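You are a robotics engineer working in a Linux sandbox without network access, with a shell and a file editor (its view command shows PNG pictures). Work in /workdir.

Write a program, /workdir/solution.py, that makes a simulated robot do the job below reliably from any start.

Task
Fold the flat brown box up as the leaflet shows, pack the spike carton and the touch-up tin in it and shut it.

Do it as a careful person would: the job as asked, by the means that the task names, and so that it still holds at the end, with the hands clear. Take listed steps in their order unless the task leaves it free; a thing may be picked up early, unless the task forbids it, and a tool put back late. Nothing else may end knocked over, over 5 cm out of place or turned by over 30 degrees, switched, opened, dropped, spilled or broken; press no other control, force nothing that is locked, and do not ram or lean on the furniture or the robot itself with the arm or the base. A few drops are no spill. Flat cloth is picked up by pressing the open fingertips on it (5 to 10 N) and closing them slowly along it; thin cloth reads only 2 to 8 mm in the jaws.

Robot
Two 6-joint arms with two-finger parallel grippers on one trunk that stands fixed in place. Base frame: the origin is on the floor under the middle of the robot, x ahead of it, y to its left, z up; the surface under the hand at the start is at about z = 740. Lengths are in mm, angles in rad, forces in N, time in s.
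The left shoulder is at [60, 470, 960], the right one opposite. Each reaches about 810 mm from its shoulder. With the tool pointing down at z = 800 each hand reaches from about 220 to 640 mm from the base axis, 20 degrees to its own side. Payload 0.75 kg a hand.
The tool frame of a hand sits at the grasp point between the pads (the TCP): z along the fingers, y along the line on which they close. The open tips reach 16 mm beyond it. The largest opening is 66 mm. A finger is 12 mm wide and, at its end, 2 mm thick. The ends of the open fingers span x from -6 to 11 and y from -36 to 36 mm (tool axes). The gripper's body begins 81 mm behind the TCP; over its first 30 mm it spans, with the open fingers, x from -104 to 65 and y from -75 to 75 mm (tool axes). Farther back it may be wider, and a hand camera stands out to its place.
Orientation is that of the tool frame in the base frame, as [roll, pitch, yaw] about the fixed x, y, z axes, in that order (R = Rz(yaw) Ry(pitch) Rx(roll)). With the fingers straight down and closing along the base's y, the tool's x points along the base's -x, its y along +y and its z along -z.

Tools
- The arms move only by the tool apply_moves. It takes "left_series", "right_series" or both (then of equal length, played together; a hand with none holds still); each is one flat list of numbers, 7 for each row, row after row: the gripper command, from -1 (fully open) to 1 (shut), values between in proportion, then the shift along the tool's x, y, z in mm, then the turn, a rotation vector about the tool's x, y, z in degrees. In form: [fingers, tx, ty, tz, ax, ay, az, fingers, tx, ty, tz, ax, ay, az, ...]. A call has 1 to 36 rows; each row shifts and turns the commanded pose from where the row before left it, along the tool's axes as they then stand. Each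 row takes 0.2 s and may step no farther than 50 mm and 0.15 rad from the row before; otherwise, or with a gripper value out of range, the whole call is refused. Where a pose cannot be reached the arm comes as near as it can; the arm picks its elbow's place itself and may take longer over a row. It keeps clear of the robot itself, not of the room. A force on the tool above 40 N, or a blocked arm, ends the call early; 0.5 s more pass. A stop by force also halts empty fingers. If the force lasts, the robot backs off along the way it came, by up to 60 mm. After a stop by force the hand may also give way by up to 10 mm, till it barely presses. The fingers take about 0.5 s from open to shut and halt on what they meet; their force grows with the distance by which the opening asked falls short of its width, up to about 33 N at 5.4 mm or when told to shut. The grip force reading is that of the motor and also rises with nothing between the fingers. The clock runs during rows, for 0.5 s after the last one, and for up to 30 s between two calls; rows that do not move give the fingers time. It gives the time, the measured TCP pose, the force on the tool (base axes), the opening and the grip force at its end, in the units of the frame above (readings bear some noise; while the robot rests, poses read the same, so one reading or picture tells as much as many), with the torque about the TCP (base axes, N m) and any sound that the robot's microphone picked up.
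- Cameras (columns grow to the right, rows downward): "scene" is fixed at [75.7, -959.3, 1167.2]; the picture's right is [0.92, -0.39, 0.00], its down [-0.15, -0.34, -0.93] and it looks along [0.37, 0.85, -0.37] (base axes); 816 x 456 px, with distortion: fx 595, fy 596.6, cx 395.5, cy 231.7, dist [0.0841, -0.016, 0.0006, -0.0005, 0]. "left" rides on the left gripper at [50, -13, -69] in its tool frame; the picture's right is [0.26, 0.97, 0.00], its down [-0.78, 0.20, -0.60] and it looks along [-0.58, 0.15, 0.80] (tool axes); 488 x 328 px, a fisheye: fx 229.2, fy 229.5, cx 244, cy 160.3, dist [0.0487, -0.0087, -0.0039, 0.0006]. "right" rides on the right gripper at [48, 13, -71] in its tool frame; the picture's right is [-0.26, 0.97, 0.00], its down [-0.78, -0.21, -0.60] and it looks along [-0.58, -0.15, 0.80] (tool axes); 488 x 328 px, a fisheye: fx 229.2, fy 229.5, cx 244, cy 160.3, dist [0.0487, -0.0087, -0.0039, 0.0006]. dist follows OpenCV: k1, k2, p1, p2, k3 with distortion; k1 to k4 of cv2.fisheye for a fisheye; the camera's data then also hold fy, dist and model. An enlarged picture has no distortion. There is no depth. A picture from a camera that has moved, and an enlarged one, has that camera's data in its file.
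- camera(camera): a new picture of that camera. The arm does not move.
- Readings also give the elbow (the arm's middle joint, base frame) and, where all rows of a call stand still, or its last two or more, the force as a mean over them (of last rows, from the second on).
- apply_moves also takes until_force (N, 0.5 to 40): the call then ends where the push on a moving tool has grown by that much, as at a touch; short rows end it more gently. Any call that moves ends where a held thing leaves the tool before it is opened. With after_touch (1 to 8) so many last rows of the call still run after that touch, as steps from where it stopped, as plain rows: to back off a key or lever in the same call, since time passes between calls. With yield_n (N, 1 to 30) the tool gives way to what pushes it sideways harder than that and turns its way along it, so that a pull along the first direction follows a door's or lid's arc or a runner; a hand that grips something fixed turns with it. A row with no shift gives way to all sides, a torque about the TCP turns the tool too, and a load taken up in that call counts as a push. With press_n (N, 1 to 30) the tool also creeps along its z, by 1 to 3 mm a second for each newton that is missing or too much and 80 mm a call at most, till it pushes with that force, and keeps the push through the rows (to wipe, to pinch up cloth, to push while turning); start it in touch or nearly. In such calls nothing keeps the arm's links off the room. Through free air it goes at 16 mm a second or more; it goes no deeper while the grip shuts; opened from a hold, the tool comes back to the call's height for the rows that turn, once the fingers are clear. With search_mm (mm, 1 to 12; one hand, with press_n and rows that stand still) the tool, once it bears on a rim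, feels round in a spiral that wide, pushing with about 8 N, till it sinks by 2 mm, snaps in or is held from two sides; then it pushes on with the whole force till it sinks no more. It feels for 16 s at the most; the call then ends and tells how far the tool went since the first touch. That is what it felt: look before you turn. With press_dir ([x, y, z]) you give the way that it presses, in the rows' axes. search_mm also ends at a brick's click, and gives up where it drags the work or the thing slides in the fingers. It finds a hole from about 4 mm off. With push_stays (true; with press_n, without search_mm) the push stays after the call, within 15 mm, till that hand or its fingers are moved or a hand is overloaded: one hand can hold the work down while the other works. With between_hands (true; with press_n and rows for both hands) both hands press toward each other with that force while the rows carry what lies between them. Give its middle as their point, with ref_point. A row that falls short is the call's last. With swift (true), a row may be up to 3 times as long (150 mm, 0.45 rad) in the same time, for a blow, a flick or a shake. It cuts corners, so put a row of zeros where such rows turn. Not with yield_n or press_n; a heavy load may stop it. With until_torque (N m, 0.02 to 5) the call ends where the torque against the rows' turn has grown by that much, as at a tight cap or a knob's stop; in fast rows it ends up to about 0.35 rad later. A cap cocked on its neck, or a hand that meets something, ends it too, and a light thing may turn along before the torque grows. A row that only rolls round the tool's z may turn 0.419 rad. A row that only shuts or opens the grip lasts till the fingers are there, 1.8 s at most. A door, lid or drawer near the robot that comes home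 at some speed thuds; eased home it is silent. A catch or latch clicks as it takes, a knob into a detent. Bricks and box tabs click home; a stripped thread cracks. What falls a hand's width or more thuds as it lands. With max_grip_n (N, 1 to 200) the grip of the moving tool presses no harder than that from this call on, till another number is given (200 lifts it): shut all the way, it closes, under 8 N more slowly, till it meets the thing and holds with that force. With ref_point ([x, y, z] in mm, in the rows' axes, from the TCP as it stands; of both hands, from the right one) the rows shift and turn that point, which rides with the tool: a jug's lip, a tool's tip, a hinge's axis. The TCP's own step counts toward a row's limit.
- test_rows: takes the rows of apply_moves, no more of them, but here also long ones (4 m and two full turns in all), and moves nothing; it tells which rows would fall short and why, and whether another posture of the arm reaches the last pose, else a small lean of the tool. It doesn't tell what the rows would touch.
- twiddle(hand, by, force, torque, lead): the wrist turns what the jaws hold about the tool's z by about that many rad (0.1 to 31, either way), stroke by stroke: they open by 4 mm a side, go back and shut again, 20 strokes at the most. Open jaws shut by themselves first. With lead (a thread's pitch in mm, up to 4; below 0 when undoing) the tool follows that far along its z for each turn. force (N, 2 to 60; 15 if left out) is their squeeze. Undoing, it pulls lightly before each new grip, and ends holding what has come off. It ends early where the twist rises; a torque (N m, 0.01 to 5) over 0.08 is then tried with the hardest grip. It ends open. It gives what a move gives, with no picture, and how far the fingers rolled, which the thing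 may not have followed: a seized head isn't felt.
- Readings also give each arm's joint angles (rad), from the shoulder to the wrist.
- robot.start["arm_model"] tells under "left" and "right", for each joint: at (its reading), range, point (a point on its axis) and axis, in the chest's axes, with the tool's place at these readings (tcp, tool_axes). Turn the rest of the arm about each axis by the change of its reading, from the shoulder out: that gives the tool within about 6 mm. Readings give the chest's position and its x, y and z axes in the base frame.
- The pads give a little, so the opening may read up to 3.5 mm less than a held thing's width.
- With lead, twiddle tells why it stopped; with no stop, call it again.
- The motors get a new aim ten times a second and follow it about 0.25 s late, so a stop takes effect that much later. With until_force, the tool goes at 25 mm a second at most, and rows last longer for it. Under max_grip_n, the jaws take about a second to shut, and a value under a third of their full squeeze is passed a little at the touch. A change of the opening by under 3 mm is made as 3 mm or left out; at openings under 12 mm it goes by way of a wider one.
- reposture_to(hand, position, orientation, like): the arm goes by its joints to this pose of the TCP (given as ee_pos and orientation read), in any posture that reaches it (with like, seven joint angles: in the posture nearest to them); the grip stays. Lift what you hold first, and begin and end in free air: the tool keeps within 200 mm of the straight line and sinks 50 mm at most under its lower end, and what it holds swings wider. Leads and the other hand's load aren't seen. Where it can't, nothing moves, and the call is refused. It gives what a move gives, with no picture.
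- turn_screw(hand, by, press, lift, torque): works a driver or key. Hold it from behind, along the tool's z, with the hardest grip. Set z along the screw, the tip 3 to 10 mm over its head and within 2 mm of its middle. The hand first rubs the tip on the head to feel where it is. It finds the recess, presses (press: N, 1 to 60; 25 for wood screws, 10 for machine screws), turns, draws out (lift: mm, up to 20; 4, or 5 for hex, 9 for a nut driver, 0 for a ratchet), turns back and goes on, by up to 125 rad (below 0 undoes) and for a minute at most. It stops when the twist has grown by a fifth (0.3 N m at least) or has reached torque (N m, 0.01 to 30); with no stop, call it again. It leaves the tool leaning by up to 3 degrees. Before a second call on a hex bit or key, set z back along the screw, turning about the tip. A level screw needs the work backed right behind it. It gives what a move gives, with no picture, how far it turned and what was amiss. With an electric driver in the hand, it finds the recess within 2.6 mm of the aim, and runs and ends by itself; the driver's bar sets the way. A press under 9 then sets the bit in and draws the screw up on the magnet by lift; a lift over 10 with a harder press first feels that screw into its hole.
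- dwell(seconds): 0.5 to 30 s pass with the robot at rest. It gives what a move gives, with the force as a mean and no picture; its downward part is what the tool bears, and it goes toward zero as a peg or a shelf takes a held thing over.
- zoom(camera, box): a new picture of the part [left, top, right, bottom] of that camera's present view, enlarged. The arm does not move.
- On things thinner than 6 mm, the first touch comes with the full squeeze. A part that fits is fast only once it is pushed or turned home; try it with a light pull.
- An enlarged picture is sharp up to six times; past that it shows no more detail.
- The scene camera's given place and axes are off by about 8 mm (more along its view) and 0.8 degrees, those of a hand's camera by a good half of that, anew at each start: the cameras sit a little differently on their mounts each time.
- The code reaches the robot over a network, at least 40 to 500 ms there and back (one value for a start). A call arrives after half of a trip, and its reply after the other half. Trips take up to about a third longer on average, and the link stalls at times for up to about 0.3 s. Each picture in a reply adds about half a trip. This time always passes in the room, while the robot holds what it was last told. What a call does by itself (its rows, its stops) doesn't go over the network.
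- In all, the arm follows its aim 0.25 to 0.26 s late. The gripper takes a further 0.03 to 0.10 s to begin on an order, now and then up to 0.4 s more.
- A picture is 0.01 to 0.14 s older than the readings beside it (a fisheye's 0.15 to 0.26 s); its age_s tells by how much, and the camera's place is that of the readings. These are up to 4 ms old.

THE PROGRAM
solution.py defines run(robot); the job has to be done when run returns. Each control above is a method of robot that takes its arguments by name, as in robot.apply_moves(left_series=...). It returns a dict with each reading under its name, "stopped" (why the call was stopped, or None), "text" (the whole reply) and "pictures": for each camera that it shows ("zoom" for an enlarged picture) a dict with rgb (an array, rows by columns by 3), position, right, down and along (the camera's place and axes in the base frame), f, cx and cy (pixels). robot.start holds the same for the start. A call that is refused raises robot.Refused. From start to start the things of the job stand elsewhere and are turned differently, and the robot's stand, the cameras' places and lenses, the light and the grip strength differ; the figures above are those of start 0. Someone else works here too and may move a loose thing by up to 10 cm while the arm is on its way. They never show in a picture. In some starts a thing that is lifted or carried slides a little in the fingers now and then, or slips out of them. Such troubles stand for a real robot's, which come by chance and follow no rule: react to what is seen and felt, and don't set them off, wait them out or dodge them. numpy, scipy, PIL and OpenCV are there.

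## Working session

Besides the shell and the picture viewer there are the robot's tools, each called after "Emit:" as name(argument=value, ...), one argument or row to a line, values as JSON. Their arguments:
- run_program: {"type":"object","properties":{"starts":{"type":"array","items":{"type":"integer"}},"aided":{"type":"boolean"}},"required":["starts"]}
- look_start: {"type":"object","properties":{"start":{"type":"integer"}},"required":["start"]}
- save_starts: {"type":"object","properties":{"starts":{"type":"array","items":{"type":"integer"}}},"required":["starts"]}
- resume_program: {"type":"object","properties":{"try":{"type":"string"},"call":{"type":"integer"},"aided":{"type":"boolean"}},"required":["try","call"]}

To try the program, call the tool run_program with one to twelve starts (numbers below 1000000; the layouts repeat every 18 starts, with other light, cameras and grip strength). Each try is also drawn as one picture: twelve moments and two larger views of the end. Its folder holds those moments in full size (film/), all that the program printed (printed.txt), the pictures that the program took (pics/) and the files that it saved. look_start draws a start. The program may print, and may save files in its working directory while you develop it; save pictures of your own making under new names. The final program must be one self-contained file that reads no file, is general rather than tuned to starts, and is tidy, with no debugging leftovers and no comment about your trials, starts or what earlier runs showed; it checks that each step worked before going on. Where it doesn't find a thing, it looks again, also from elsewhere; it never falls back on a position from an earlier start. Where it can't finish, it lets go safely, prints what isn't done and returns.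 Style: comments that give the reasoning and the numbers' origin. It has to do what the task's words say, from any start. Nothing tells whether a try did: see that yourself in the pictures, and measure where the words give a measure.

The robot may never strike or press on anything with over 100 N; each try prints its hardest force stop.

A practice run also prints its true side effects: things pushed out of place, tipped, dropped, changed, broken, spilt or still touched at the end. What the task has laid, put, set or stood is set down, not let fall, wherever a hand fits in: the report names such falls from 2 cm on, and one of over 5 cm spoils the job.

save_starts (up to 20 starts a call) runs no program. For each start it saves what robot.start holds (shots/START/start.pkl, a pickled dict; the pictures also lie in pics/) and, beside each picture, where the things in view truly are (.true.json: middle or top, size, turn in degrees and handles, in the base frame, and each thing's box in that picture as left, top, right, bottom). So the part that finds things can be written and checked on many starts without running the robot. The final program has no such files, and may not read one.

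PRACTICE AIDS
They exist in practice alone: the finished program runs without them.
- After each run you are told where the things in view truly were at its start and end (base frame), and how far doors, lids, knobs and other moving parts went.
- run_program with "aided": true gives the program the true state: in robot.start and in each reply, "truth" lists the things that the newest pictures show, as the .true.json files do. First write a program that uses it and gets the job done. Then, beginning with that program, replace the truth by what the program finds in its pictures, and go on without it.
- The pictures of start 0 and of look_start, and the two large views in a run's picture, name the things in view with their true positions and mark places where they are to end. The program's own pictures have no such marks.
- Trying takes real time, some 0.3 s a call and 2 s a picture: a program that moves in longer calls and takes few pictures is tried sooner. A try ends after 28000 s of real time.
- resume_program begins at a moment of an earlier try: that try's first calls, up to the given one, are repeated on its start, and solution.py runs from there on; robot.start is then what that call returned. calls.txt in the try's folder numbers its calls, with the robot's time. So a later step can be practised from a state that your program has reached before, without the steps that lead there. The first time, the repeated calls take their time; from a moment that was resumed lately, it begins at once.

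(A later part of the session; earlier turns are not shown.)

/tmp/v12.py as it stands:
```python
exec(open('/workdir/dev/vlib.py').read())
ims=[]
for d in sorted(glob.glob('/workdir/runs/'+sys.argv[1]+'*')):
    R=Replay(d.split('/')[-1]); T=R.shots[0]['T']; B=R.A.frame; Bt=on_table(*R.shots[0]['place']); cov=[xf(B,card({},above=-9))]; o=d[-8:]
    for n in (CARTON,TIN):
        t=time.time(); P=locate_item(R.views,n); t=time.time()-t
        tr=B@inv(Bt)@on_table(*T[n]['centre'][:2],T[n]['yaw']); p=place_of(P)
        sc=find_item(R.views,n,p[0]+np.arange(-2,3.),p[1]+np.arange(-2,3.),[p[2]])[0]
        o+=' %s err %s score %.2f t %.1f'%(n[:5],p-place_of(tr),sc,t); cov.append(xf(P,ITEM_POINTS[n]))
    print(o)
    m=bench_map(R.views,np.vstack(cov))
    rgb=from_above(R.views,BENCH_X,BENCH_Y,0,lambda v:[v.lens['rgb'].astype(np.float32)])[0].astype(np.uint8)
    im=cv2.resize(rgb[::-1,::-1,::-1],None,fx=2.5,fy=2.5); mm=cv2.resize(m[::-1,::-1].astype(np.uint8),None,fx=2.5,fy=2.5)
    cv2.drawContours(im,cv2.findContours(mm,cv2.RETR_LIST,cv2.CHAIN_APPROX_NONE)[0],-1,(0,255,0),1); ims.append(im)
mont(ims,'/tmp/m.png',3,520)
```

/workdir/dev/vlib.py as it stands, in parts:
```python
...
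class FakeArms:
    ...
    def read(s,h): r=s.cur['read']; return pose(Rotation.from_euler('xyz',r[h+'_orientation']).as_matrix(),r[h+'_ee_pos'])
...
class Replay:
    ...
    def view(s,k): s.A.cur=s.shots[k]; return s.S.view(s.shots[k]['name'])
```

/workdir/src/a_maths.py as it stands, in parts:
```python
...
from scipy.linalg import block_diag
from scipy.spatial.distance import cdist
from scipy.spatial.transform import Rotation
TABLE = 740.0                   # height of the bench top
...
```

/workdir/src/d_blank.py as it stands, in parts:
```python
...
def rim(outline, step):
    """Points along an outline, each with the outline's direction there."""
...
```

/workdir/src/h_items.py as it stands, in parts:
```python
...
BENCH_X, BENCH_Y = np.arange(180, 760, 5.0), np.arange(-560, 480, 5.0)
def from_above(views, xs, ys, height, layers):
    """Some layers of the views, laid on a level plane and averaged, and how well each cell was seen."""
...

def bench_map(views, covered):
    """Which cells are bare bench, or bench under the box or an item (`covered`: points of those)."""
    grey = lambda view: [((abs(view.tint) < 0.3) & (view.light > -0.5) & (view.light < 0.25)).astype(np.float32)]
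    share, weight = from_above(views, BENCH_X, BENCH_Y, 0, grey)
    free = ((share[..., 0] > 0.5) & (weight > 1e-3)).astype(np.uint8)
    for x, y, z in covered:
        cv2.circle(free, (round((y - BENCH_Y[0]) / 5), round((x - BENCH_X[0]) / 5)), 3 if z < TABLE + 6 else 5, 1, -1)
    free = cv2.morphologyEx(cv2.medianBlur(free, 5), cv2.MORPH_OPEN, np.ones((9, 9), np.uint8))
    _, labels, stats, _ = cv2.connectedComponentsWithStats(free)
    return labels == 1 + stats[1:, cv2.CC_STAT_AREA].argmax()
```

View /tmp/m.png

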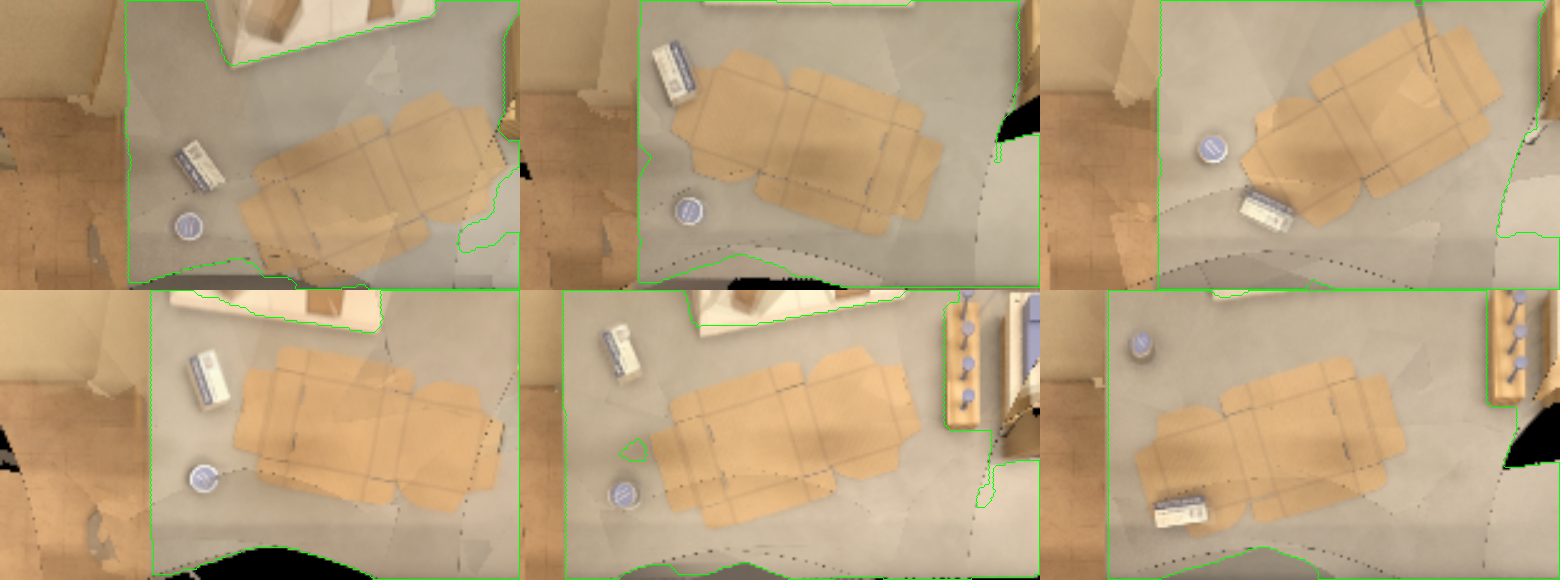

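```bash
cd /workdir; python3 - <<'E'
s=open('src/h_items.py').read()
a=s.index('def bench_map')
s=s[:a]+'''def bare(view):
    """The pixels that look like bench: grey and even."""
    contrast = cv2.morphologyEx(cv2.GaussianBlur(view.light, (0, 0), 1.0), cv2.MORPH_GRADIENT, np.ones((5, 5), np.uint8))
    return [np.float32((abs(view.tint) < 0.35) & (view.light > -0.5) & (contrast < 0.13))]


def bench_map(views, covered):
    """For each cell its distance from the rim of the free bench, and points of the fixtures at that rim.

    covered: points of the box and the items, under which the bench is free too."""
    share, weight = from_above(views, BENCH_X, BENCH_Y, 0, bare)
    free = np.uint8((share[..., 0] > 0.55) & (weight > 1e-3))
    for x, y, z in covered:
        cv2.circle(free, (round((y - BENCH_Y[0]) / 5), round((x - BENCH_X[0]) / 5)), 4 if z < TABLE + 6 else 6, 1, -1)
    _, labels, stats, _ = cv2.connectedComponentsWithStats(cv2.morphologyEx(free, cv2.MORPH_OPEN, np.ones((7, 7), np.uint8)))
    free = binary_fill_holes(labels == 1 + stats[1:, cv2.CC_STAT_AREA].argmax())
    # Beyond the bench's left end is air. The leaflet and the rack stand at the back; neither is tall at its foot.
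    end = BENCH_Y[free[(BENCH_X > 300) & (BENCH_X < 550)].mean(0) > 0.5].max()
    x, y = np.meshgrid(BENCH_X, BENCH_Y, indexing='ij')
    depth = 5 * distance_transform_edt(~free) * ((x > 450) & (y < end - 30) & (weight > 1e-2))
    fixtures = [np.c_[x[ring], y[ring], np.full(ring.sum(), TABLE + z)][::3]
                for z, inside in ((30, 10), (95, 35)) for ring in [(depth >= inside) & (depth < inside + 5)]]
    return np.float32(5 * distance_transform_edt(np.pad(free, 1))[1:-1, 1:-1]), np.vstack(fixtures)
'''
open('src/h_items.py','w').write(s)
s=open('src/a_maths.py').read()
s=s.replace("from scipy.spatial.distance","from scipy.ndimage import binary_fill_holes, distance_transform_edt\nfrom scipy.spatial.distance")
open('src/a_maths.py','w').write(s)
s=open('/tmp/v12.py').read()
s=s.replace("m=bench_map(R.views,np.vstack(cov))","m,fx=bench_map(R.views,np.vstack(cov)); m=m>0").replace("; ims.append(im)","; [cv2.circle(im,(int((480-p[1])/2),int((760-p[0])/2)),2,(0,0,255),-1) for p in fx]; ims.append(im)")
open('/tmp/v12.py','w').write(s)
E
python3 /tmp/v12.py 070 >/dev/null
```

```text
(no output)
```

View /tmp/m.png

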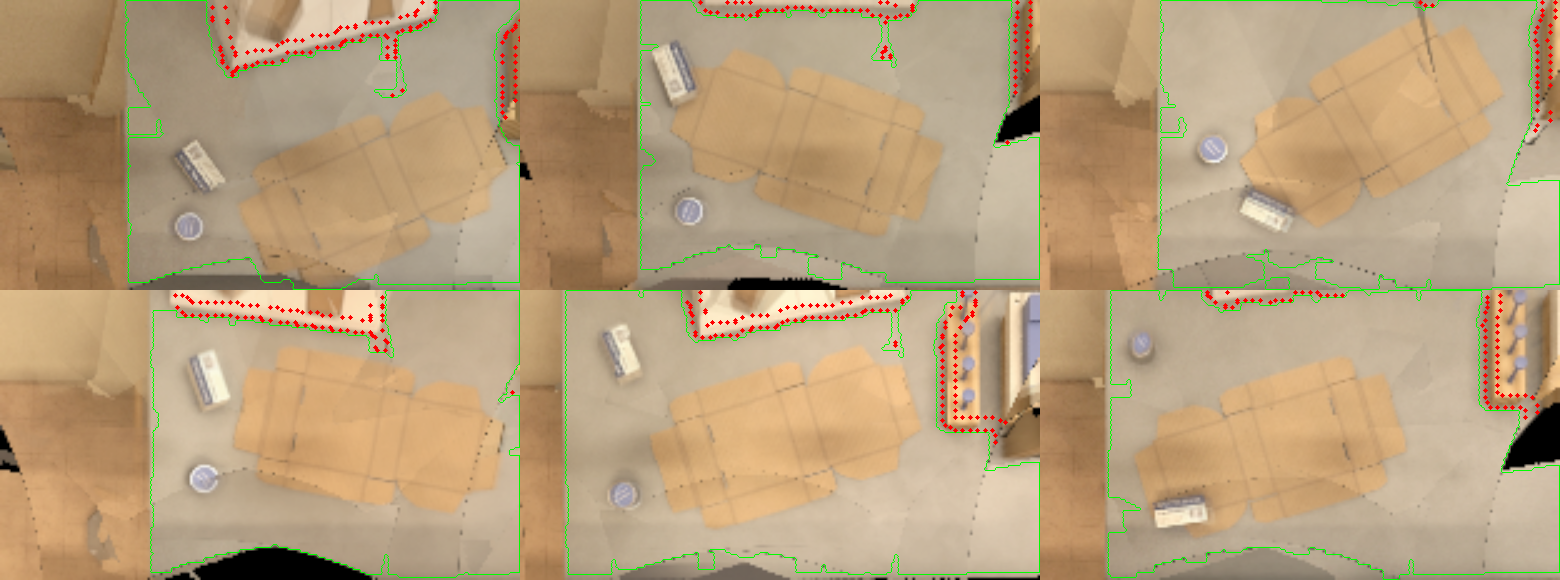

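```bash
cd /workdir; python3 - <<'E'
s=open('src/h_items.py').read()
s=s.replace('''    """The pixels that look like bench: grey and even."""''','''    """The pixels that look like bench, grey and even, and those far enough from the robot's outline to tell."""''')
s=s.replace('''    return [np.float32((abs(view.tint) < 0.35) & (view.light > -0.5) & (contrast < 0.13))]
''','''    tells = cv2.erode(view.known, np.ones((9, 9), np.uint8))
    return [tells * ((abs(view.tint) < 0.35) & (view.light > -0.5) & (contrast < 0.13)), tells]
''')
s=s.replace('''    free = np.uint8((share[..., 0] > 0.55) & (weight > 1e-3))
''','''    free, weight = np.uint8(share[..., 0] > 0.5 * share[..., 1]), weight * share[..., 1]
''')
open('src/h_items.py','w').write(s)
E
python3 /tmp/v12.py 070 >/dev/null
```

```text
(no output)
```

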